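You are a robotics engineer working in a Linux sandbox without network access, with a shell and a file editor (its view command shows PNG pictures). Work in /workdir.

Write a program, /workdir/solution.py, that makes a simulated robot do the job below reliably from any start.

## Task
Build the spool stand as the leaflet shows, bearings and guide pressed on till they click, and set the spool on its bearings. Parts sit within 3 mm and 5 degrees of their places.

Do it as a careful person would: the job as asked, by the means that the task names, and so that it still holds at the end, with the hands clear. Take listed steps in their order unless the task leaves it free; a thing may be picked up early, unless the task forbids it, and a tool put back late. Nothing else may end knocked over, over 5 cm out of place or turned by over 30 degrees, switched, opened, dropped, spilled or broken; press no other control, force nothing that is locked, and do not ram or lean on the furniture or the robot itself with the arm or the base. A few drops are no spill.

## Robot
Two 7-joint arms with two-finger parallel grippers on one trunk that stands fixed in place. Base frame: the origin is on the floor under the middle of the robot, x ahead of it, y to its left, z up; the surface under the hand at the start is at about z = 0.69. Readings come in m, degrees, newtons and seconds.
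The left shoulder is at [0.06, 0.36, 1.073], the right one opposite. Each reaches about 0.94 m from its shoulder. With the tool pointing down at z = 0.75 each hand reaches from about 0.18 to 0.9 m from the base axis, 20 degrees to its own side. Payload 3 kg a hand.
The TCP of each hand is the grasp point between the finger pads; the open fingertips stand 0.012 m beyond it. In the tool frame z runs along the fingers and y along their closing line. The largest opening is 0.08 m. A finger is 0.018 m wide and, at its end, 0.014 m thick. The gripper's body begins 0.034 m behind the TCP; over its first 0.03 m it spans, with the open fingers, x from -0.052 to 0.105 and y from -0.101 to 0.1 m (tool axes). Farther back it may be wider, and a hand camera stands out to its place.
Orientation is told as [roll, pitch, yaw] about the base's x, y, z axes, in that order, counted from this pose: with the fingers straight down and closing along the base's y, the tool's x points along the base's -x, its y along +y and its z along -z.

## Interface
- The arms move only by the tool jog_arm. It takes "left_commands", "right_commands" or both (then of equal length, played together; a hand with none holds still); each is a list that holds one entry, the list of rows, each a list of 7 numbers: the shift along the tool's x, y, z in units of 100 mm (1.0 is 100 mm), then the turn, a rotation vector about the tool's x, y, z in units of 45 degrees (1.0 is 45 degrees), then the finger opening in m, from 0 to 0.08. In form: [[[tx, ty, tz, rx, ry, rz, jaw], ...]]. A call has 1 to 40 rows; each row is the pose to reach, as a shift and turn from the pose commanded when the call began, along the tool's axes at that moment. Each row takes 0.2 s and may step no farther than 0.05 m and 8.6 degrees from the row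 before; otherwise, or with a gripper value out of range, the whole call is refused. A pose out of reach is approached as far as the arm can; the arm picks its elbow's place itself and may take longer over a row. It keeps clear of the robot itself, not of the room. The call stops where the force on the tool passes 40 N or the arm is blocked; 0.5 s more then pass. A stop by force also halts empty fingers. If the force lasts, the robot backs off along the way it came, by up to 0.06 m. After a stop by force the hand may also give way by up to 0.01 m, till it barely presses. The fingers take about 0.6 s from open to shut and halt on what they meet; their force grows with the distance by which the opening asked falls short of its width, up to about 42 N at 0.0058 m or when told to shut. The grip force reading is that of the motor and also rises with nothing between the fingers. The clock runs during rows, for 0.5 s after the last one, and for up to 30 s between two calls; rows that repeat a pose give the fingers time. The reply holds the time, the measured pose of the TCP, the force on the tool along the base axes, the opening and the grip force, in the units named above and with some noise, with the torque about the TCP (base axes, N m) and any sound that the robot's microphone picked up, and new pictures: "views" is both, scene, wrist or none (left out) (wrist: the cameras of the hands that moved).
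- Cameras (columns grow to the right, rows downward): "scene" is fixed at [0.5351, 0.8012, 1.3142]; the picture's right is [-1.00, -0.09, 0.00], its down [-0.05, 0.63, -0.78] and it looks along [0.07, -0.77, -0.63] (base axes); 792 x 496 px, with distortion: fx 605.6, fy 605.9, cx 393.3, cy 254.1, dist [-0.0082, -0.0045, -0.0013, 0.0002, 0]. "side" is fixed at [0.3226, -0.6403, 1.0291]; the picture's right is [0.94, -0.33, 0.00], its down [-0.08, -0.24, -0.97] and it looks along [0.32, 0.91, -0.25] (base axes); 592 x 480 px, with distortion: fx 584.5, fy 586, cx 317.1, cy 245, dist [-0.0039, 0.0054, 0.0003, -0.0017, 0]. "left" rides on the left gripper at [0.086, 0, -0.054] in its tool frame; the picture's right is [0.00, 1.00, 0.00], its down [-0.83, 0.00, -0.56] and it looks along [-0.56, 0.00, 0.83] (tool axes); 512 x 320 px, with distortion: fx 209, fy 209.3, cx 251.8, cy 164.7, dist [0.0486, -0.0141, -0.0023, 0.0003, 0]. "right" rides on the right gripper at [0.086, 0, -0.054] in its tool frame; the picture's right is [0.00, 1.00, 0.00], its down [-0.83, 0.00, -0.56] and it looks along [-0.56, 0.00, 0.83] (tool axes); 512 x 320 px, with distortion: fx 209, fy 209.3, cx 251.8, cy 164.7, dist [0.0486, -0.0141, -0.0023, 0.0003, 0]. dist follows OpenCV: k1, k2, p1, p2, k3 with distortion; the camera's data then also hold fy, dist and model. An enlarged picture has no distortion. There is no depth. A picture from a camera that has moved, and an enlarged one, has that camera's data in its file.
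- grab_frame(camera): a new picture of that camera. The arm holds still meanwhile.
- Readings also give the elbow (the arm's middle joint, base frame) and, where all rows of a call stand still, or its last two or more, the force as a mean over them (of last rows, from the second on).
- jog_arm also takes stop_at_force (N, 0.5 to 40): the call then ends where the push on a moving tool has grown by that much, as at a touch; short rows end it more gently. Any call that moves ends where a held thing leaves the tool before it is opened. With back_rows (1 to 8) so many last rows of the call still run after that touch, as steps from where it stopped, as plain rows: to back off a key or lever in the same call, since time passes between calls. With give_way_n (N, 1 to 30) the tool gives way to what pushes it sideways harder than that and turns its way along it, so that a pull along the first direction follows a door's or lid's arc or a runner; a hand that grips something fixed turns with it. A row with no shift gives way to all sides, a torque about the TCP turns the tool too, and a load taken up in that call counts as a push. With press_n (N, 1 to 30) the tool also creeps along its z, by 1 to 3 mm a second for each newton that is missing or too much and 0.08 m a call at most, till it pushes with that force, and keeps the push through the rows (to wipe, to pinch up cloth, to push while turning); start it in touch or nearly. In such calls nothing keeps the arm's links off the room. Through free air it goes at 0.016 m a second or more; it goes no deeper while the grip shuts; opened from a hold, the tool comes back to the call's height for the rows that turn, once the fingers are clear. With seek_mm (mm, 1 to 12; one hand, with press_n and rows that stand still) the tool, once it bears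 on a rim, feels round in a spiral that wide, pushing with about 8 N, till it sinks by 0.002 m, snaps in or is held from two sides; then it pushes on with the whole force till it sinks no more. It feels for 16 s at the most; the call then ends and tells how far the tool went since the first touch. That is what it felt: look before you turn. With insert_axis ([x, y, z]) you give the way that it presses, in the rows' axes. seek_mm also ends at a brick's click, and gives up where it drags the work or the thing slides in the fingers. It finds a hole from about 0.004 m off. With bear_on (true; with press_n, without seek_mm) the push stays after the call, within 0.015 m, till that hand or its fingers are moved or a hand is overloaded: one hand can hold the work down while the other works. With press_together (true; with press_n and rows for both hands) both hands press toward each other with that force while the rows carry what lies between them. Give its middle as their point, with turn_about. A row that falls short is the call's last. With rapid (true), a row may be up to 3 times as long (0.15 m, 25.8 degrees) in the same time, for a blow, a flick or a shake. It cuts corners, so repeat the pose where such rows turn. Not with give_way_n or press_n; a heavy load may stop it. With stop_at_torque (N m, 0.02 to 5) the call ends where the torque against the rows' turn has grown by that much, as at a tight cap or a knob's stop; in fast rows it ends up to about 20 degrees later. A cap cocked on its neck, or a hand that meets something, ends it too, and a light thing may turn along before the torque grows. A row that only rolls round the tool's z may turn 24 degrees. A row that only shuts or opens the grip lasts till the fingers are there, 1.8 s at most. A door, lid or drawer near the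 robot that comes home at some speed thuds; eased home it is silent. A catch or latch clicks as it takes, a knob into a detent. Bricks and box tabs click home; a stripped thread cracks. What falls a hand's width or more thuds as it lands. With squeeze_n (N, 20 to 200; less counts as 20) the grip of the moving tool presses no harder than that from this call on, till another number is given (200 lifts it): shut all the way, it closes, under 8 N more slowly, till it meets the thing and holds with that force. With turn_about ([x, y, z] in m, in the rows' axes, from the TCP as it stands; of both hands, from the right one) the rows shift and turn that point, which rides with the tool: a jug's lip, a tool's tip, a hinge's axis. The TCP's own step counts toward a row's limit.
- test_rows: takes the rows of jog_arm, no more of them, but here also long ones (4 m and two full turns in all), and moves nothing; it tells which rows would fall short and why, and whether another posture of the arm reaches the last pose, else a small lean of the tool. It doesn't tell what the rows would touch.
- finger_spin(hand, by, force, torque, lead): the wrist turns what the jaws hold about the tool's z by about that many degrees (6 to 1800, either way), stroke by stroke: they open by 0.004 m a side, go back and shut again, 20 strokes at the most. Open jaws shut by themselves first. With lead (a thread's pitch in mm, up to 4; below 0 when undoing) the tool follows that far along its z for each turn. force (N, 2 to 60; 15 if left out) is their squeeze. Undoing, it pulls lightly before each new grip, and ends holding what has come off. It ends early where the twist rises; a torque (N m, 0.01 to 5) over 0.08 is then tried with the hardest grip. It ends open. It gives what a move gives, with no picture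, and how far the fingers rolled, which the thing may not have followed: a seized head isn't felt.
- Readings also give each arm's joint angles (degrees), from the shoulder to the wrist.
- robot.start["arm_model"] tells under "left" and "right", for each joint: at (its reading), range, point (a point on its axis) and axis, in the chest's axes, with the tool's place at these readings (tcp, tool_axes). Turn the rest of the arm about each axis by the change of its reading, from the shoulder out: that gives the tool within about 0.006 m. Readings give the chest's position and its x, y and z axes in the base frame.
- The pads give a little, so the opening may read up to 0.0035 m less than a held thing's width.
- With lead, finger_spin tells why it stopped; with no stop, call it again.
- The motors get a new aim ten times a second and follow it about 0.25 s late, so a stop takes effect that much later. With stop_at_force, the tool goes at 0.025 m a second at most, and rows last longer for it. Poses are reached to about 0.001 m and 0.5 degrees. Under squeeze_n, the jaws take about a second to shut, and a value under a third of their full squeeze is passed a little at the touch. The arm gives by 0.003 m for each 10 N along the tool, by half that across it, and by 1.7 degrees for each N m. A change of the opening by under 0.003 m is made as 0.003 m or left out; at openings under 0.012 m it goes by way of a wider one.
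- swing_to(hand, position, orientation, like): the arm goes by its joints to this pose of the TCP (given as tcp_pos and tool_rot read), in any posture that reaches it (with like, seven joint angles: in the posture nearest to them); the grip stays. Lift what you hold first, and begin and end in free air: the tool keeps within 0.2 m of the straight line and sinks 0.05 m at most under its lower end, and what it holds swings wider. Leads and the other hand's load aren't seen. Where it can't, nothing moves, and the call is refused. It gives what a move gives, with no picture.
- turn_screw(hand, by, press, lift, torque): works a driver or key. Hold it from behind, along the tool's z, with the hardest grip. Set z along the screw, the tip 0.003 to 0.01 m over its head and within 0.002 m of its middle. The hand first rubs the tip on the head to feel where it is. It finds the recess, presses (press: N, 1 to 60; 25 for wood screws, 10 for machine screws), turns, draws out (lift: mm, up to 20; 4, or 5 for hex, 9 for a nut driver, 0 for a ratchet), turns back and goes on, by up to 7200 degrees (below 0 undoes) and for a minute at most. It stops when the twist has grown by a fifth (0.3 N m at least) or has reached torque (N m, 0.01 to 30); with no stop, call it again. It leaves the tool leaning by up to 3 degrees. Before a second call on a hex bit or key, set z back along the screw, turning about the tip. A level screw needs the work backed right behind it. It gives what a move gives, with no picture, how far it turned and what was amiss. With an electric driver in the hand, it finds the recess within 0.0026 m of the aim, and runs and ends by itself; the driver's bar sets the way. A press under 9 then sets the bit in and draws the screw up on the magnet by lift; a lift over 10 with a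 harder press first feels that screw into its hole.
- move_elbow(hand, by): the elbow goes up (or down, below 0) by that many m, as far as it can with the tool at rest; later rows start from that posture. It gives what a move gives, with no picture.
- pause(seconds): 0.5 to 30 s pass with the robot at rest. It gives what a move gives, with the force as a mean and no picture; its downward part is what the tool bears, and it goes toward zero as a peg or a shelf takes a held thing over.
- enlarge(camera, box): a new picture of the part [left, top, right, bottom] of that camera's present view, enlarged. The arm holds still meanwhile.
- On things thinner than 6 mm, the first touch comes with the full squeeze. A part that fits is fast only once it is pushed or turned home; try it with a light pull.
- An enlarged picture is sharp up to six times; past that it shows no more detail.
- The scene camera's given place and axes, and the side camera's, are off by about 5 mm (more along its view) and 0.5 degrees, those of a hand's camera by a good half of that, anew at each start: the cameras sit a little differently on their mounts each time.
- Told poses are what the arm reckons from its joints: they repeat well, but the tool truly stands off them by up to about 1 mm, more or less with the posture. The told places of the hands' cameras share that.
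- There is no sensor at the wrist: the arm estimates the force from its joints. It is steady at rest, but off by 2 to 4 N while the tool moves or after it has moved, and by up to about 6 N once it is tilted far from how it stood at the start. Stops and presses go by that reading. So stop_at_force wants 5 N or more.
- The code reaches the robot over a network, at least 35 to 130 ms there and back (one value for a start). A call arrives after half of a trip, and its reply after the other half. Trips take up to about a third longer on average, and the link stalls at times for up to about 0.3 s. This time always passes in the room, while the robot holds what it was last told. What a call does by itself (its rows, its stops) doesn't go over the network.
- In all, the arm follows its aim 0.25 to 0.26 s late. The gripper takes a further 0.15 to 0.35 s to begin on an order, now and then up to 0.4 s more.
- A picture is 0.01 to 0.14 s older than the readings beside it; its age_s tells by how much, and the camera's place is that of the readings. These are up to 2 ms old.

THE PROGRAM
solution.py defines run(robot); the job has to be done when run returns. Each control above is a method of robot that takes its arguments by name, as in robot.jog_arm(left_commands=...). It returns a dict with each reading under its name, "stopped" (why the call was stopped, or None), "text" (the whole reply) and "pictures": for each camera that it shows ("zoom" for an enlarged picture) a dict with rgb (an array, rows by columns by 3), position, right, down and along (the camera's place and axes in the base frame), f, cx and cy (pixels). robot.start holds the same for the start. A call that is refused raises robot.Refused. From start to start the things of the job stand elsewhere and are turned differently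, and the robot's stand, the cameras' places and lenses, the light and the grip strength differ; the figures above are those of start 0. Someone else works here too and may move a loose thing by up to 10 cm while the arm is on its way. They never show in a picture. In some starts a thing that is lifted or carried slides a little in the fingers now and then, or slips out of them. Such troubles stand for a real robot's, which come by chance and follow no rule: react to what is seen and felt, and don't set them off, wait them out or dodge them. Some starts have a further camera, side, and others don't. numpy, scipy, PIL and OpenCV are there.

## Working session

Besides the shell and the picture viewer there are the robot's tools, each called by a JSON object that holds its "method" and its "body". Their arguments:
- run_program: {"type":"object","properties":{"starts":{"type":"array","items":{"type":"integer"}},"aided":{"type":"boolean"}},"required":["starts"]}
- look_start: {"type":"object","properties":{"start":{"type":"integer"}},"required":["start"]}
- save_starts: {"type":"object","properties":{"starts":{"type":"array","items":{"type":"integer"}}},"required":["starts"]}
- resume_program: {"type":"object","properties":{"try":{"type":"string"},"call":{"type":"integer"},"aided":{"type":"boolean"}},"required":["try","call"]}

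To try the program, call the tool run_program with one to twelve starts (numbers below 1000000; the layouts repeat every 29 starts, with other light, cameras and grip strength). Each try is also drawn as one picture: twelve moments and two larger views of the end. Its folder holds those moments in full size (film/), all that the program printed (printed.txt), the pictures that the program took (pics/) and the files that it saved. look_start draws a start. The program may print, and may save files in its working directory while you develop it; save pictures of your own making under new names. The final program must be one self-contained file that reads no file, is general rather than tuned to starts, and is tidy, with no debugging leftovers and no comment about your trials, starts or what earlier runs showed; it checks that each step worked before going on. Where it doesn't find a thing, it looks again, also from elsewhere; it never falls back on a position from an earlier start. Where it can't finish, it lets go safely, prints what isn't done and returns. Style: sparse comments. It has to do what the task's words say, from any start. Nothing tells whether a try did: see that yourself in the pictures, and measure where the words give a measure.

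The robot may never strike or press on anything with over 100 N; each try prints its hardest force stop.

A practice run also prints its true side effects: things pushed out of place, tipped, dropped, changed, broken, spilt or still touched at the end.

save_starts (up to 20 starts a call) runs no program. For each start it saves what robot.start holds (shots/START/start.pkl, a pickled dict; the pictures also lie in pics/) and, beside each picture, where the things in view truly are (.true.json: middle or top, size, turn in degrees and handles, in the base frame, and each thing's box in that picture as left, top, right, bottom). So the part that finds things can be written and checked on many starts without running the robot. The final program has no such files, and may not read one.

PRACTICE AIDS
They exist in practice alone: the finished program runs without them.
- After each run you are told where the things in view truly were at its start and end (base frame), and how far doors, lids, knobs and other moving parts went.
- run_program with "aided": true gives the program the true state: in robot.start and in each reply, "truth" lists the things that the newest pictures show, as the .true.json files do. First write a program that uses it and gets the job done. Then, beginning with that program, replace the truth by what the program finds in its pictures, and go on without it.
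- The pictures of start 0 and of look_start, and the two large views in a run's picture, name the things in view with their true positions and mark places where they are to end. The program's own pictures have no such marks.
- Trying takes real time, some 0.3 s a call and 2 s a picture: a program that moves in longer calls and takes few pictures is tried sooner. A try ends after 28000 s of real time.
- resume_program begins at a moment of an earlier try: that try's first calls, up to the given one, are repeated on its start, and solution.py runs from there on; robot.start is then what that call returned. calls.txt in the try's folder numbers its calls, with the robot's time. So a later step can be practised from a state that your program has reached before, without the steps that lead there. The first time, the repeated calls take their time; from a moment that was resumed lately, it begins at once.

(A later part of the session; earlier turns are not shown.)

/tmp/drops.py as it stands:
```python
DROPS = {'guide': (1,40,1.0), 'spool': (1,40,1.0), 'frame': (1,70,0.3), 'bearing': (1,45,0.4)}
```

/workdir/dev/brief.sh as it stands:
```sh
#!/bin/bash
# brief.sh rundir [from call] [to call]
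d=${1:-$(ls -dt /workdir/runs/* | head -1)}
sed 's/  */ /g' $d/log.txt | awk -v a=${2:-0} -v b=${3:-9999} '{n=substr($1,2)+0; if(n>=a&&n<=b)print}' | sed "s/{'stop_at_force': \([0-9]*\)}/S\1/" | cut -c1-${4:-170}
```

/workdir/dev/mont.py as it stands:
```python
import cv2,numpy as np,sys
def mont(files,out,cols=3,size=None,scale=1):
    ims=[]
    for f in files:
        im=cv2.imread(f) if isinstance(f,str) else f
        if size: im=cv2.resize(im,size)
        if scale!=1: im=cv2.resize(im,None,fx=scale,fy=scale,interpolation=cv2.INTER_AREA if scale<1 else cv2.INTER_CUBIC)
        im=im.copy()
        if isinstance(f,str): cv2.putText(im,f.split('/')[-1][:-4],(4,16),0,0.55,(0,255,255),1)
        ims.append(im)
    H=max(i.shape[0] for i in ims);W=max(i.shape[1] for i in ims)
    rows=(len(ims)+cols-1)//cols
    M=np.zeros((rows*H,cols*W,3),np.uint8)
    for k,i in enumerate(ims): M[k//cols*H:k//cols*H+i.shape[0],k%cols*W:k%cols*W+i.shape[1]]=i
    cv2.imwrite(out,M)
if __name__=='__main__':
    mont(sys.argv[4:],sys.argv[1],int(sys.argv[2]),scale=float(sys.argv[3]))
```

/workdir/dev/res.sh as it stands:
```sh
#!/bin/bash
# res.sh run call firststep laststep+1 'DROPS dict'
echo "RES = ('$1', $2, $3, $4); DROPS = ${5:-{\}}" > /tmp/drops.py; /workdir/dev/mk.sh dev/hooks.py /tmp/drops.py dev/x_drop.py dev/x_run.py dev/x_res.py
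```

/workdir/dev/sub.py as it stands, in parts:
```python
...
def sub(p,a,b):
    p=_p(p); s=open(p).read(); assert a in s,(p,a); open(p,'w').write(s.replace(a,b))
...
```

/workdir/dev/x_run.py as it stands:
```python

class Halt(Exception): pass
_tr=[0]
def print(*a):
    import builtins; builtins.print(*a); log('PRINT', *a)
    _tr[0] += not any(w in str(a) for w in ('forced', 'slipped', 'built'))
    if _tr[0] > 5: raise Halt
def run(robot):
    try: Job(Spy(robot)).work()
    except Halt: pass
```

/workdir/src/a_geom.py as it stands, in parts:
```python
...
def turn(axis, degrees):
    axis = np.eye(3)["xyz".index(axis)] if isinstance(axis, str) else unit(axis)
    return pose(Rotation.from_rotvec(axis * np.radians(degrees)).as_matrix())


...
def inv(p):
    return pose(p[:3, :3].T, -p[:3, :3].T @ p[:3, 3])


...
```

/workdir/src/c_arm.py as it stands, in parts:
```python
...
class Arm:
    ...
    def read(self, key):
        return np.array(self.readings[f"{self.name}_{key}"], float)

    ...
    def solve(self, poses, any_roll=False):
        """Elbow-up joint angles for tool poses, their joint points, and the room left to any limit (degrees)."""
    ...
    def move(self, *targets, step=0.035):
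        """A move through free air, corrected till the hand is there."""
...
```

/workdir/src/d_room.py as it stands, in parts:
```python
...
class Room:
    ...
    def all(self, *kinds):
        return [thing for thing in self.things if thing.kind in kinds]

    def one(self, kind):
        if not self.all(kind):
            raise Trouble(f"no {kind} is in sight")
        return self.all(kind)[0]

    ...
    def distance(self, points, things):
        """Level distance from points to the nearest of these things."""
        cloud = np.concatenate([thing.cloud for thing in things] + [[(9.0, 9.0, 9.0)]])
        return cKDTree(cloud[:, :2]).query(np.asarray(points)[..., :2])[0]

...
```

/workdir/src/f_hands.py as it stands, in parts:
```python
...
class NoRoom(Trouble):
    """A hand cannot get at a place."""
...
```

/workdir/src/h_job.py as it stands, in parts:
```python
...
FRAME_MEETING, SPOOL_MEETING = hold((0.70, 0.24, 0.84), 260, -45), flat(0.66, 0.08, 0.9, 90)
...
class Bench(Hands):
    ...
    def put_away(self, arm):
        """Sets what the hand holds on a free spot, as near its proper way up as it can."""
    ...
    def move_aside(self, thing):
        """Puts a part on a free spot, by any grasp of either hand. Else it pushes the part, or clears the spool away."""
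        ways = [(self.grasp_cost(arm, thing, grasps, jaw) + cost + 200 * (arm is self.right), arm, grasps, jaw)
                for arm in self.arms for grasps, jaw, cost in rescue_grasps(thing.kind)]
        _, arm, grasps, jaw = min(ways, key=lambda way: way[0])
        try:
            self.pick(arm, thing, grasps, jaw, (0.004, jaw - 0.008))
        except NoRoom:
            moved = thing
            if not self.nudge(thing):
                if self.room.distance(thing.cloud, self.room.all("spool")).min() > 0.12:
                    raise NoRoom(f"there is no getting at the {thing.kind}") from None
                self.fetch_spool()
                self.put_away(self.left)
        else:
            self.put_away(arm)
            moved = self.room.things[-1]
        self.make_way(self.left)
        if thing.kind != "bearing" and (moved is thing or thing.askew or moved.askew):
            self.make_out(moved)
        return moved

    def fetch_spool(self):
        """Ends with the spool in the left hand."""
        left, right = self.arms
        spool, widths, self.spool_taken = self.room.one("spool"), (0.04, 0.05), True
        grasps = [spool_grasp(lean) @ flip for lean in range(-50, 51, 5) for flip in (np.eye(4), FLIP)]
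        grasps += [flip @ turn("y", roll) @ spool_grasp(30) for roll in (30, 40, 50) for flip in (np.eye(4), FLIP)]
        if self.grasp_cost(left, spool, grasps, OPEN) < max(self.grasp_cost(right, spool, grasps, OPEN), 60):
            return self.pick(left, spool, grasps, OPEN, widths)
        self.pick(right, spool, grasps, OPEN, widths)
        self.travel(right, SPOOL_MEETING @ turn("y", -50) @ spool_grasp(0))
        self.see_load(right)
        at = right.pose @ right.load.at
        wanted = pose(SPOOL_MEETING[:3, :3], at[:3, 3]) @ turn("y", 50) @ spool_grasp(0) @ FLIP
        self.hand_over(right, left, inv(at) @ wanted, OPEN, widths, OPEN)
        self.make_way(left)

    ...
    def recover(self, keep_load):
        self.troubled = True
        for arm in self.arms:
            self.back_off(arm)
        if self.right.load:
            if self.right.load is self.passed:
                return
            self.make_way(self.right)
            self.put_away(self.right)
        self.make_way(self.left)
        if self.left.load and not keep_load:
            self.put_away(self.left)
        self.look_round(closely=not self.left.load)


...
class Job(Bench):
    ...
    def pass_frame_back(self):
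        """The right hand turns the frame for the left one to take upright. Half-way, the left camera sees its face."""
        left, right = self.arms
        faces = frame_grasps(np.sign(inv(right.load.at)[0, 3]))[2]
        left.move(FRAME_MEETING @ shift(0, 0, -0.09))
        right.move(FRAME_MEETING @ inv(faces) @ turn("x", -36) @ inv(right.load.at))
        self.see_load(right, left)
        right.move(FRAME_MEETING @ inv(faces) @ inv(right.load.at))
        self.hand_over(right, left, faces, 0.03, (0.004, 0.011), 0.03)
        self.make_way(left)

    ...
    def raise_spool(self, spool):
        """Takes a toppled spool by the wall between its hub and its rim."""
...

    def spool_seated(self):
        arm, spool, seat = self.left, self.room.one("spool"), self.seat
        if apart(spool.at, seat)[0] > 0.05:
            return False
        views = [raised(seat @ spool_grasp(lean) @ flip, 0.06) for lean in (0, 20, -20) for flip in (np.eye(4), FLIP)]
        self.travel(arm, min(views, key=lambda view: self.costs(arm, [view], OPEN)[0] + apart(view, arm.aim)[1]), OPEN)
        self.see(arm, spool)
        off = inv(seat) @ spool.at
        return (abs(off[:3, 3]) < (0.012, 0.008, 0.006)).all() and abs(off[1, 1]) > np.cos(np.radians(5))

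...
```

```bash
cd /workdir; cat src/b_vision.py | sed -n 120,290p
```

```text
    span = np.maximum(reach * picture.f / np.linalg.norm(put(at, point) - picture.camera[:3, 3], axis=1), 1.5)
    s = np.arange(-np.ceil(span.max()) - 4, np.ceil(span.max()) + 4.1, 0.5)
    line = uv[:, None] + s[None, :, None] * normal[:, None]
    profile = sum(picture.sample(line + k * tangent[:, None]) for k in (-2, -1, 0, 1, 2)) / 5
    slope = gaussian_filter1d(profile, 1.8, axis=1, order=1) * 2
    smooth = gaussian_filter1d(profile, 1.5, axis=1)
    inner, outer = np.roll(smooth, 5, 1), np.roll(smooth, -5, 1)
    strength = np.linalg.norm(slope, axis=-1)
    good = strength > 0.03 * np.linalg.norm(smooth, axis=-1) + 1.0
    good &= (outer.sum(-1) < 0.85 * inner.sum(-1)) | (kind <= Shape.CREASE)[:, None]
    good &= (strength >= np.roll(strength, 1, 1)) & (strength >= np.roll(strength, -1, 1)) & (abs(s) <= span[:, None])
    if shape.colour:
        mine, theirs = tint(inner, shape.colour), tint(outer, shape.colour)
        outline = (mine > shape.palest) & (theirs < mine - 0.7 * shape.palest)
        outline = outline * np.interp(theirs / shape.palest, (1.2, 2.8), (1, 0.05))
        within = (mine > 0.5) & (theirs > 0.1)
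        good = good * np.select([kind[:, None] == Shape.OUTLINE, kind[:, None] == Shape.STEP], [outline, 1], within)
    score = good * strength * np.exp(-0.5 * (s / span[:, None]) ** 2)
    i, rows = score.argmax(1).clip(1, len(s) - 2), np.arange(len(point))
    lo, mid, hi = strength[rows, i - 1], strength[rows, i], strength[rows, i + 1]
    offset = s[i] + 0.25 * (lo - hi) / np.minimum(lo - 2 * mid + hi, -1e-6)
    ok = score[rows, i] > 0
    return point[ok], (uv + offset[:, None] * normal)[ok], normal[ok], len(point)


def contrast(picture, shape, at, offsets, gap=0.7 * MM):
    """For each offset of the shape (in its own axes): how well its bright-to-dark steps meet the picture's."""
    rows = np.array(shape.rows)
    rows = rows[rows[:, 12] == Shape.STEP]
    light = np.log(picture.rgb.mean(-1) + 6)
    inner, outer = (picture.sample(picture.project(put(at, offsets[:, None] + rows[:, :3] + way * rows[:, 9:12])), light)
                    for way in (-gap, gap))
    return (inner - outer).clip(-0.7, 0.7).mean(1) / 0.7


def grid(*spans, step):
    return np.array(list(itertools.product(*(np.arange(-round(s / step), round(s / step) + 1) * step for s in spans))))


def misfit(picture, at, edges):
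    point, pixel, normal, _ = edges
    return ((picture.project(put(at, point)) - pixel) * normal).sum(1)


def refine(residuals, x, soft):
    """Robust Gauss-Newton steps on x, which is scaled so that its prior is 0 give or take 1."""
    for _ in range(4):
        r = residuals(x)
        jac = np.stack([(residuals(x + step) - r) / 0.01 for step in np.eye(len(x)) * 0.01], 1)
        weight = min(1, 60 / len(r)) / (soft ** 2 + r ** 2)
        x = x - np.linalg.solve(jac.T * weight @ jac + np.eye(len(x)), jac.T * weight @ r + x)
    return x


def fit(picture, shape, guess, slack, reach):
    """The part's pose from its edges, and the share of them that agree.

    slack: how far each of the guess's own six freedoms may be off (m, degrees; 0 holds it)."""
    slack, x = np.r_[slack[:3], np.radians(slack[3:])], np.zeros(6)
    scale = picture.f / np.linalg.norm(shape.points(guess).mean(0) - picture.camera[:3, 3])
    for step in (reach, reach, reach / 2, reach / 4, 0.5 * MM, 0.4 * MM):
        edges = find_edges(picture, shape, guess @ twist(x * slack), step)
        if len(edges[0]) < 8:
            return guess, 0.0
        x = refine(lambda y: misfit(picture, guess @ twist(y * slack), edges), x, max(0.5, 0.25 * step * scale))
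    at = guess @ twist(x * slack)
    return at, float((abs(misfit(picture, at, edges)) < max(1, 0.2 * MM * scale)).sum() / edges[3])


def covered(picture, shape, at):
    """How many pixels of the part's colour lie within its hull."""
    probe = copy.copy(picture)
    probe.hidden = 0 * picture.hidden
    probe.hide(shape.points(at))
    return (tint(picture.rgb[probe.hidden > 0], shape.colour) > 0.5).sum()


def fit_near(picture, shape, guess, slack, reach, others):
    """Like fit; where few edges agree, it tries the other guesses too."""
    at, share = fit(picture, shape, guess, slack, reach)
    fits = [fit(picture, shape, other, slack, reach) for other in others if share < 0.72]
    least = 0.98 * covered(picture, shape, at)
    fits = [(far, more) for far, more in fits if more > max(share + 0.12, 0.55) and covered(picture, shape, far) > least]
    return max([(at, share), *fits], key=lambda f: f[1])


def fit_level(picture, shape, guess, reach):
    """Like fit, for a part that rests level. The base's crease and outline are easily taken for each other."""
    slack = (reach / 2, reach / 2, MM * (shape is not GUIDE), 0.4, 0.4, 4)
    at, share = fit(picture, shape, guess, slack, reach)
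    level = flat(*at[:2, 3], guess[2, 3], bearing_of(at[:3, 0]))
    others = [level @ shift(*by) for by in grid(0.0035, 0.0035, 0, step=0.0035) if shape is BASE and share < 0.95]
    return max([(at, share)] + [fit(picture, shape, other, slack, 0.002) for other in others], key=lambda f: f[1])


def box(x0, x1, y0, y1):
    return np.array([(x0, y0), (x1, y0), (x1, y1), (x0, y1)])


# ---------------------------------------------------------------- the parts
# Base: origin in the middle of its top, x toward the guide's socket.
# Frame: origin in the middle of its foot, half-way through the plate; y to the lobes, z along the pins.
# Bearing: origin in the middle of its upper face. Guide: origin at its foot, x through the eye.
# Spool: origin in its middle, y along its axis; z along it once it has toppled.

BASE_HEIGHT, BASE_OUTLINE = 0.016, box(-0.084, 0.084, -0.043, 0.043)
SLOT_X, SLOT_Y, SLOT_DEPTH, SOCKET_X = -0.012, 0.0285, 0.010, 0.070
PLATE, PIN_X, PIN_Y, PIN_TOP, BEARING_TOP = 0.008, 0.042, 0.028, 0.0135, 0.0125
EYE, SOCKET_DEPTH, SPOOL_HEIGHT = 0.067, 0.010, 0.087
LOBE = [(0.042 + 0.018 * np.cos(a), 0.032 + 0.018 * np.sin(a)) for a in np.radians(np.arange(0, 151, 15))]
FRAME_OUTLINE = np.array([(-0.06, 0), (0.06, 0), *LOBE, (0.014, 0.02), (-0.014, 0.02), *[(-x, y) for x, y in LOBE[::-1]]])
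BASE_HOLES = [box(SLOT_X - 0.0603, SLOT_X + 0.0603, y - 0.0042, y + 0.0042) for y in (SLOT_Y, -SLOT_Y)]
BASE_HOLES.append(box(SOCKET_X - 0.0052, SOCKET_X + 0.0052, -0.0052, 0.0052))


def base_shape():
    shape = Shape("blue", 0.18)
    shape.prism(BASE_OUTLINE, -0.014, 0, 0.004)
    shape.loop(BASE_OUTLINE, 0, 1, Shape.CREASE, 0.004)
    for hole in BASE_HOLES:
        shape.loop(hole, 0, 1, Shape.HOLE, 0.004, outward=-1, least=6)
    return shape


def frame_shape():
    shape = Shape("orange")
    shape.prism(FRAME_OUTLINE, -PLATE / 2, PLATE / 2, 0.003)
    return shape


def bearing_shape():
    shape = Shape()
    shape.ring(0.00586, -0.0003, 1, Shape.STEP, 24)
    shape.ring(0.00931, -0.0003, 1, Shape.STEP, 36, outward=-1)
    return shape


def circle(radius, n):
    return np.array([heading(a)[:2] * radius for a in np.arange(n) * 360 / n])


def guide_shape():
    shape = Shape("teal")
    shape.prism(box(-0.005, 0.005, -0.005, 0.005), 0, 0.055, 0.003)
    shape.prism(circle(0.011, 24), -0.005, 0.005, 0.003, facing(Y, X, (0, 0, EYE)))
    return shape


def spool_shape():
    shape = Shape("purple", 0.2)
    for a in range(0, 360, 5):
        out, before, after, along = put(turn("x", 90), [heading(a + b) for b in (0, -2.5, 2.5, 90)])
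        shape.line(out * 0.064 - Y * 0.018, out * 0.064 + Y * 0.018, before, after, Shape.OUTLINE, 0.003)
        for side in (-1, 1):
            shape.rows.append(np.r_[out * 0.07 + Y * side * 0.02, along, out, -Y * side, Shape.STEP])
    return shape


def flange_shape():
    shape = Shape()
    shape.ring(0.07, 0.023, 1, Shape.OUTLINE, 72)
    shape.ring(0.07, 0.02, -1, Shape.OUTLINE, 72)
    shape.ring(0.0255, 0.023, 1, Shape.STEP, 36, outward=-1)
    return shape


BASE, FRAME, BEARING, GUIDE, FLANGE = base_shape(), frame_shape(), bearing_shape(), guide_shape(), flange_shape()
SHAPES = {"base": BASE, "frame": FRAME, "bearing": BEARING, "guide": GUIDE, "spool": spool_shape(), "toppled spool": FLANGE}
```

```bash
cd /workdir; R=runs/072_start127; python3 dev/mont.py /tmp/m.png 2 1.3 $R/fit185_0.jpg $R/fit186_0.jpg $R/fit192_0.jpg $R/fit202_0.jpg; python3 dev/mont.py /tmp/m2.png 1 1.2 $R/film/11_1399s.png
```

```text
(no output)
```

View /tmp/m.png

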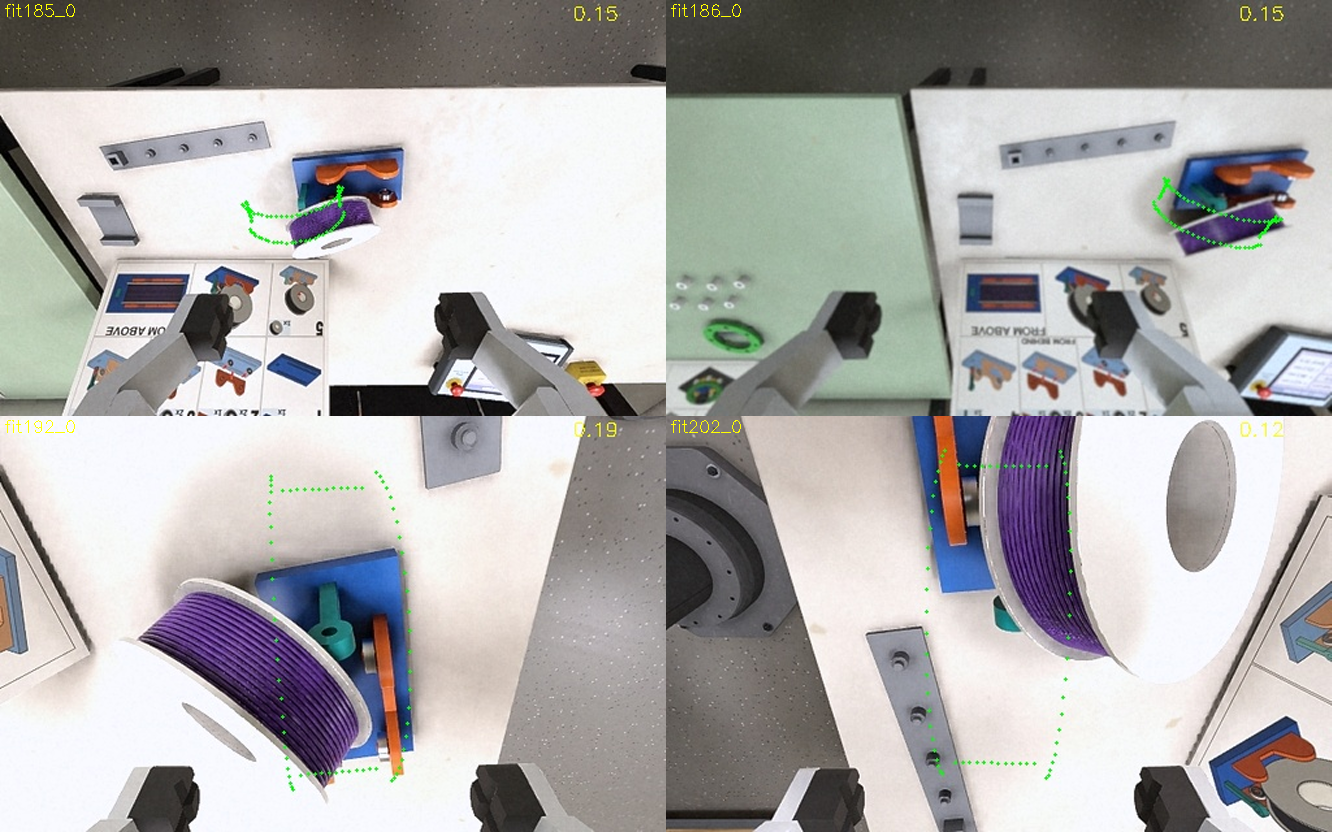

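View /tmp/m2.png

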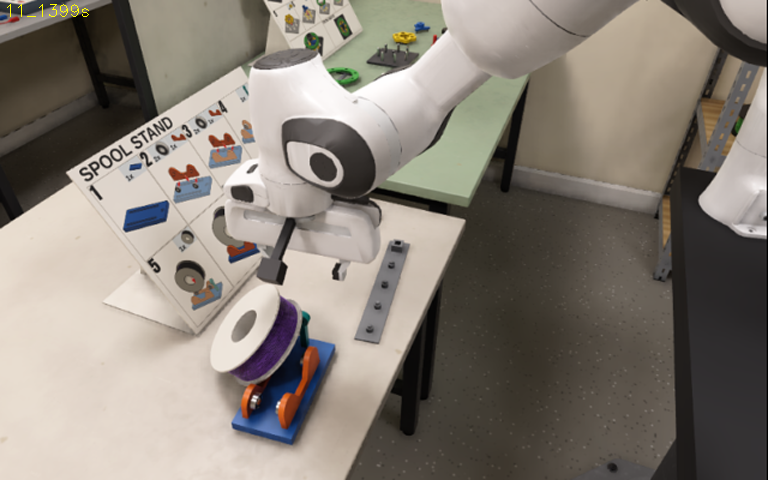

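```bash
cd /workdir/dev; cat x_res.py sub.py mk.sh; cat > e1.py <<'EOF'
from sub import *
sub('h_job', '''        right.move(FRAME_MEETING @ inv(faces) @ turn("x", -36) @ inv(right.load.at))
''', '''        views = [FRAME_MEETING @ inv(faces) @ turn("x", angle) @ inv(right.load.at) for angle in (-36, 36)]
        right.move(views[abs(right.solve(views)[0][:, 6]).argmin()])
''')
sub('h_job', '''            if self.right.load is self.passed:
                return
''', '''            if self.right.load is self.passed:
                self.passed = None
                return
''')
sub('h_job', '''                if self.room.distance(thing.cloud, self.room.all("spool")).min() > 0.12:
                    raise NoRoom(f"there is no getting at the {thing.kind}") from None
                self.fetch_spool()
''', '''                if self.room.distance(thing.cloud, self.room.all("spool", "toppled spool")).min() > 0.12:
                    raise NoRoom(f"there is no getting at the {thing.kind}") from None
                self.raise_spool()
                self.fetch_spool()
''')
EOF
grep -n "raise_spool" ../src/*.py; ls ../runs/072_start133/state*
```

```text
def run(robot):
    j = restore(robot, RES[0], RES[1])
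    steps = [("the first frame", lambda: j.build_side(1)), ("the second frame", lambda: j.build_side(-1)), ("the guide", j.plant_guide), ("the spool", j.load_spool)][RES[2]:RES[3]]
    try:
        while steps and j.attempt(*steps[0]): del steps[0]
        j.withdraw()
    except Halt: pass
def _p(p): return '/workdir/src/'+p+('' if p.endswith('.py') else '.py')
def sub(p,a,b):
    p=_p(p); s=open(p).read(); assert a in s,(p,a); open(p,'w').write(s.replace(a,b))
def cut(p,a,b,new):
    p=_p(p); s=open(p).read(); i=s.index(a); j=s.index(b,i) if b else len(s); open(p,'w').write(s[:i]+new+s[j:])
#!/bin/bash
# usage: dev/mk.sh [extra files]  -> solution.py
cd /workdir; cat src/[a-y]_*.py "$@" > solution.py; python3 -c "import ast;ast.parse(open('/workdir/solution.py').read())"
../src/h_job.py:612:    def raise_spool(self, spool):
../src/h_job.py:661:            self.raise_spool(spool)
../runs/072_start133/state010.pkl
../runs/072_start133/state017.pkl
../runs/072_start133/state028.pkl
../runs/072_start133/state039.pkl
../runs/072_start133/state046.pkl
../runs/072_start133/state061.pkl
../runs/072_start133/state071.pkl
../runs/072_start133/state082.pkl
../runs/072_start133/state102.pkl
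../runs/072_start133/state106.pkl
../runs/072_start133/state148.pkl
../runs/072_start133/state165.pkl
../runs/072_start133/state167.pkl
../runs/072_start133/state171.pkl
../runs/072_start133/state213.pkl
../runs/072_start133/state228.pkl
../runs/072_start133/state255.pkl
../runs/072_start133/state268.pkl
../runs/072_start133/state277.pkl
../runs/072_start133/state281.pkl
../runs/072_start133/state329.pkl
../runs/072_start133/state337.pkl
../runs/072_start133/state341.pkl
../runs/072_start133/state383.pkl
../runs/072_start133/state397.pkl
../runs/072_start133/state406.pkl
../runs/072_start133/state422.pkl
../runs/072_start133/state427.pkl
../runs/072_start133/state434.pkl
../runs/072_start133/state439.pkl
../runs/072_start133/state446.pkl
../runs/072_start133/state451.pkl
../runs/072_start133/state458.pkl
../runs/072_start133/state463.pkl
../runs/072_start133/state470.pkl
../runs/072_start133/state475.pkl
```

```bash
cd /workdir/dev; cp -r ../src /tmp/src_v1; cat > e1.py <<'EOF'
from sub import *
sub('h_job', '''        right.move(FRAME_MEETING @ inv(faces) @ turn("x", -36) @ inv(right.load.at))
''', '''        views = [FRAME_MEETING @ inv(faces) @ turn("x", angle) @ inv(right.load.at) for angle in (-36, 36)]
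        right.move(views[abs(right.solve(views)[0][:, 6]).argmin()])
''')
sub('h_job', '''            if self.right.load is self.passed:
                return
''', '''            if self.right.load is self.passed:
                self.passed = None
                return
''')
sub('h_job', '''                if self.room.distance(thing.cloud, self.room.all("spool")).min() > 0.12:
                    raise NoRoom(f"there is no getting at the {thing.kind}") from None
                self.fetch_spool()
                self.put_away(self.left)
''', '''                self.clear_spool_from(thing)
''')
s = open('/workdir/src/h_job.py').read()
i = s.index('    def raise_spool(self, spool):'); j = s.index('    def spool_seated(self):')
body = s[i:j]
sub('h_job', body, '')
sub('h_job', '    def fetch_spool(self):\n', '''    def clear_spool_from(self, thing):
        if self.room.distance(thing.cloud, self.room.all("spool", "toppled spool")).min() > 0.12:
            raise NoRoom(f"there is no getting at the {thing.kind}")
        if self.room.all("toppled spool"):
            return self.raise_spool(self.room.one("toppled spool"))
        self.fetch_spool()
        self.put_away(self.left)

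''' + body + '    def fetch_spool(self):\n')
EOF
python3 e1.py; diff /tmp/src_v1/h_job.py ../src/h_job.py; ./res.sh 072_start133 397 0 1
```

```text
305,308c305
<                 if self.room.distance(thing.cloud, self.room.all("spool")).min() > 0.12:
<                     raise NoRoom(f"there is no getting at the {thing.kind}") from None
<                 self.fetch_spool()
<                 self.put_away(self.left)
---
>                 self.clear_spool_from(thing)
316a314,331
>     def clear_spool_from(self, thing):
>         if self.room.distance(thing.cloud, self.room.all("spool", "toppled spool")).min() > 0.12:
>             raise NoRoom(f"there is no getting at the {thing.kind}")
>         if self.room.all("toppled spool"):
>             return self.raise_spool(self.room.one("toppled spool"))
>         self.fetch_spool()
>         self.put_away(self.left)
> 
>     def raise_spool(self, spool):
>         """Takes a toppled spool by the wall between its hub and its rim."""
>         grasps = [turn("z", a) @ hold((0, 0.048, 0.006), yaw) for a in range(0, 360, 20) for yaw in (0, 180)]
>         arm = min(self.arms, key=lambda arm: max(15, self.grasp_cost(arm, spool, grasps, 0.07)))
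>         self.look_down(arm, spool.place, 0.21)
>         self.see(arm, spool, 0.07)
>         self.pick(arm, spool, grasps, 0.07, (0.034, 0.047))
>         self.stand_spool(arm)
>         self.make_way(self.left)
> 
379a395
>                 self.passed = None
518c534,535
<         right.move(FRAME_MEETING @ inv(faces) @ turn("x", -36) @ inv(right.load.at))
---
>         views = [FRAME_MEETING @ inv(faces) @ turn("x", angle) @ inv(right.load.at) for angle in (-36, 36)]
>         right.move(views[abs(right.solve(views)[0][:, 6]).argmin()])
611,620d627
< 
<     def raise_spool(self, spool):
<         """Takes a toppled spool by the wall between its hub and its rim."""
<         grasps = [turn("z", a) @ hold((0, 0.048, 0.006), yaw) for a in range(0, 360, 20) for yaw in (0, 180)]
<         arm = min(self.arms, key=lambda arm: max(15, self.grasp_cost(arm, spool, grasps, 0.07)))
<         self.look_down(arm, spool.place, 0.21)
<         self.see(arm, spool, 0.07)
<         self.pick(arm, spool, grasps, 0.07, (0.034, 0.047))
<         self.stand_spool(arm)
<         self.make_way(self.left)
```

{"method": "resume_program", "body": {"try": "072_start133", "call": 397, "aided": true}}

```text
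start 133: the program ran to its end; ended at 1137 s after 54 calls; force stops 0; side effects: none; picture: runs/073_start133/film.png
truly, at the start (base frame, m): stand base middle [0.758, -0.029, 0.698], turned -36.0 degrees; side frame middle [0.571, 0.193, 0.699], turned -99.0 degrees; side frame middle [0.738, 0.217, 0.699], turned -72.0 degrees; sample spool middle [0.757, -0.187, 0.766], turned -29.0 degrees; ball bearing middle [0.625, 0.007, 0.705], turned -98.0 degrees; ball bearing middle [0.618, -0.046, 0.705], turned -98.0 degrees; ball bearing middle [0.61, -0.098, 0.705], turned -98.0 degrees; ball bearing middle [0.603, -0.151, 0.705], turned -98.0 degrees; filament guide middle [0.595, -0.203, 0.733], turned -98.0 degrees; peg board middle [0.61, -0.098, 0.699], turned -98.0 degrees; spool cradle middle [0.757, -0.187, 0.698], turned -29.0 degrees
truly, at the end (base frame, m): stand base middle [0.685, 0.184, 0.698], turned -33.0 degrees; side frame middle [0.6, 0.559, 0.699], turned -75.0 degrees; side frame middle [0.689, 0.21, 0.721], turned -33.0 degrees; sample spool middle [0.757, -0.187, 0.766], turned -29.0 degrees; ball bearing middle [0.651, 0.23, 0.724], turned -33.0 degrees; ball bearing middle [0.722, 0.183, 0.724], turned -33.0 degrees; ball bearing middle [0.61, -0.098, 0.705], turned -98.0 degrees; ball bearing middle [0.603, -0.151, 0.705], turned -98.0 degrees; filament guide middle [0.595, -0.203, 0.733], turned -98.0 degrees
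```

```bash
cd /workdir; dev/brief.sh runs/073_start133 413 460 170 | head -60
```

```text
[413] jog r t=1051.9 [697.3 197.2 869.1] [44.7 -2.3 -7.9] F [-3.1 1.4 -1.5] w 0.0077 q [16 67 7] 
[414] jog l t=1053.5 [695.4 241.6 841.3] [ 17.1 -45.1 -100. ] F [-1.8 0.5 1.5] w 0.0362 q [ 61 113 -95] 
[415] jog l t=1055.6 [680.3 306.3 901.9] [ 17.1 -45.1 -100. ] F [-1.4 0.1 0.2] w 0.0362 q [ 68 117 -97] 
[415] >> pass_frame_back
[416] jog l t=1057.2 [710.5 302.2 903.3] [ 0.4 -44.9 -100.4] F [-2.2 -0.3 0.3] w 0.0362 q [ 64 95 -96] 
[417] jog r t=1060.0 [688.5 182.5 875. ] [ 30.1 34.6 -54.5] F [-2.3 0.6 -1.3] w 0.0077 q [ 9 73 57] 
[418] jog r t=1061.2 [687.1 181.5 874.3] [ 30.1 35. -54.4] F [-2.4 0.4 -1.6] w 0.0077 q [10 73 57] 
[418] >> see_load right left
[419] fit3 orange share 0.86 [694.41 213.3 836.31] rpy[125.31 -45.09 -99.54] moved [ 0.27 -0.56 0.8 ] [-0.26 0.17 0.01]
[420] jog r t=1063.6 [690.1 181.8 875. ] [ 0.3 45.2 -99.6] F [-1.7 1.5 -1.9] w 0.0077 q [ 5 72 90] 
[420] >> hand_over right left 0.03 0.03
[421] jog l t=1065.3 [704.6 266.3 868.7] [ 0.2 -44.7 -100.2] F [-2. 1. -0.8] w 0.0302 q [ 62 97 -95] 
[422] jog l t=1067.9 [699.4 239. 839.9] [ 0.2 -44.7 -100.2] F [-1.2 -0.7 0.9] w 0.0302 q [ 60 98 -95] S10 
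[423] jog l t=1069.7 [699.6 239.1 839.9] [ 0.2 -44.7 -100.2] F [-0.1 -0.6 0.6] w 0.0075 q [ 60 98 -95] 
[424] jog r t=1071.3 [689.7 182.3 874.7] [ 0.2 45.2 -100. ] F [-2.4 1.1 -1.1] w 0.0297 q [ 5 72 91] 
[425] jog r t=1073.4 [678.7 119.9 938.5] [ 0.2 45.2 -100. ] F [-2.9 1.5 -0.7] w 0.0297 q [ 6 88 87] 
[426] jog r t=1082.0 [ 417.3 -479.5 1017.7] [0.4 0.2 0. ] F [ 0.1 -0.1 -1.4] w 0.0297 q [-17 153 -11] 
[427] jog r t=1082.9 [ 417.3 -479.5 1017.7] [0.4 0.2 0. ] F [ 0.1 -0.1 -1.6] w 0.0297 q [-17 153 -11] 
[427] off [-2.7 0.5 -2.3] 0.4
[428] jog r t=1084.1 [ 420.2 -480.1 1019.6] [-0.1 0. 0. ] F [-0.2 0.8 -0.3] w 0.0297 q [-17 153 -10] 
[429] jog l t=1088.6 [679.2 220.9 742.2] [ 0. -0.1 -33.7] F [-1.1 0.6 0.4] w 0.0075 q [ 19 103 -4] 
[429] >> see_load left
[430] fit4 orange share 0.75 [691.83 212.46 723.77] rpy[ 89.63 -2.59 -33.55] moved [-0.92 1.63 -0.04] [-0.31 -0.05 2.45]
[431] fit5 blue share 0.99 [686.93 183.14 706.11] rpy[ 0.08 -0.02 -33.42] moved [-0.5 0.88 0.11] [ 0.08 -0.02 0.02]
[431] >> insert 5 
[432] jog l t=1090.5 [681.9 222.1 740.8] [-11.7 -2.6 -33.1] F [-0.9 0.2 0.5] w 0.0075 q [ 28 101 -15] 
[432] >> lower left 6 0.001
[433] jog l t=1094.7 [682.6 222.9 727.2] [-11.7 -2.3 -33.1] F [-2.4 0.5 3.7] w 0.0075 q [ 27 100 -15] S6 
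[433] off [ 0.1 -0.1 1.9] 0.2
[433] << lower 1.86
[434] jog l t=1102.9 [678.6 222.5 719.9] [ 0.2 1.6 -33.3] F [-2.4 -0.4 3.7] w 0.0075 q [ 17 101 -4] S25 
[434] off [-0.3 -0.6 1.9] 0.9
[434] >> lower left 8 0.001
[435] jog l t=1104.3 [678.7 222.5 719.7] [ 0.2 1.5 -33.3] F [-4. 0.4 4.7] w 0.0075 q [ 17 101 -4] S8 
[435] off [-0.3 0.1 2.6] 1.0
[435] << lower 2.61
[435] << insert 5.39
[436] jog l t=1105.5 [679. 222.4 720.3] [ 0.4 2.2 -33.7] F [-1.9 0.7 1.1] w 0.0075 q [ 17 100 -4] 
[437] jog l t=1107.3 [678.7 221.9 720. ] [ 0. 2.4 -33.7] F [-1.8 1.4 -0.2] w 0.0215 q [ 17 100 -4] 
[438] jog l t=1109.1 [679.1 221.8 764.9] [ 0. 2.4 -33.7] F [-2.6 0.2 -0.7] w 0.0215 q [ 19 103 -5] 
[439] fit6 blue share 0.99 [684.91 183.95 706.07] rpy[ 0.02 0.07 -33.42] moved [-2.13 -0.43 0.07] [0.02 0.07 0. ]
[439] >> press 0 15 base
[440] jog l t=1110.4 [678.4 221.3 777.1] [ 0. 2.4 -33.7] F [-2.1 0.5 1.1] w 0.0215 q [ 20 103 -6] 
[441] jog l t=1113.2 [690.2 213.6 757.7] [ -0.1 -0.1 -33.7] F [-1.4 0.2 0.3] w 0.0 q [ 19 101 -5] 
[442] jog l t=1115.1 [690.1 213.9 739.1] [ -0.1 -0.1 -33.7] F [-0.2 0.1 0.3] w 0.0 q [ 18 100 -5] 
[442] >> lower left 15 0.001
[443] jog l t=1119.6 [690.3 214. 727.9] [ -0.1 -0.1 -33.7] F [-1.7 0.3 1.3] w 0.0 q [17 99 -5] S15 stopped in row 19 (left hand): touch
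[443] << lower 12.9
[444] jog l t=1121.2 [690.4 213.7 757.7] [ -0.1 -0.2 -33.7] F [-1.3 -0.5 -0.1] w 0.0 q [ 19 101 -5] 
[444] << press -0.1
[445] jog l t=1122.8 [690.4 213.7 757.7] [ -0.1 -0.1 -33.7] F [-1.4 -0.4 -0.1] w 0.012 q [ 19 101 -5] 
[446] jog l t=1124.6 [690.2 213.7 818.3] [ -0.1 -0.1 -33.7] F [-0.9 0.6 -1. ] w 0.012 q [ 21 104 -7] 
[447] mov l t=1125.7 [690.3 213.6 818.3] [ -0.1 -0.1 -33.7] F [-2.1 0.1 -0.3] w 0.012 q [ 14 104 -11] {'hand': 'left', 'by': 0.2} left hand out of reach, approached as fa
[448] jog l t=1132.4 [ 449.4 498.8 1000.6] [-0.1 -0.1 0.4] F [-1.1 0. 0.4] w 0.012 q [ 0 149 -19] 
[449] jog l t=1133.6 [449.7 499.8 999.9] [ 0.4 0.2 -0.1] F [-0.9 0. 0.4] w 0.012 q [ 0 149 -19] 
[450] mov r t=1134.5 [ 420.2 -480.1 1019.6] [-0.1 0. 0. ] F [-0.3 0.5 -0.7] w 0.0297 q [-17 153 -10] {'hand': 'right', 'by': 0.2} right hand out of reach, approached as f
[451] jog r t=1136.8 [ 420.2 -480.1 1019.6] [-0.1 0. 0. ] F [-0.4 0.5 -0.8] w 0.0297 q [-17 153 -10] 
```

```bash
cd /workdir; echo "DROPS = {'frame': (2,70,0.45)}" > /tmp/drops.py; dev/mk.sh dev/hooks.py /tmp/drops.py dev/x_drop.py dev/x_run.py; df -h /workdir | tail -1
```

```text
/dev/vda        252G   20G   63G  24% /
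```

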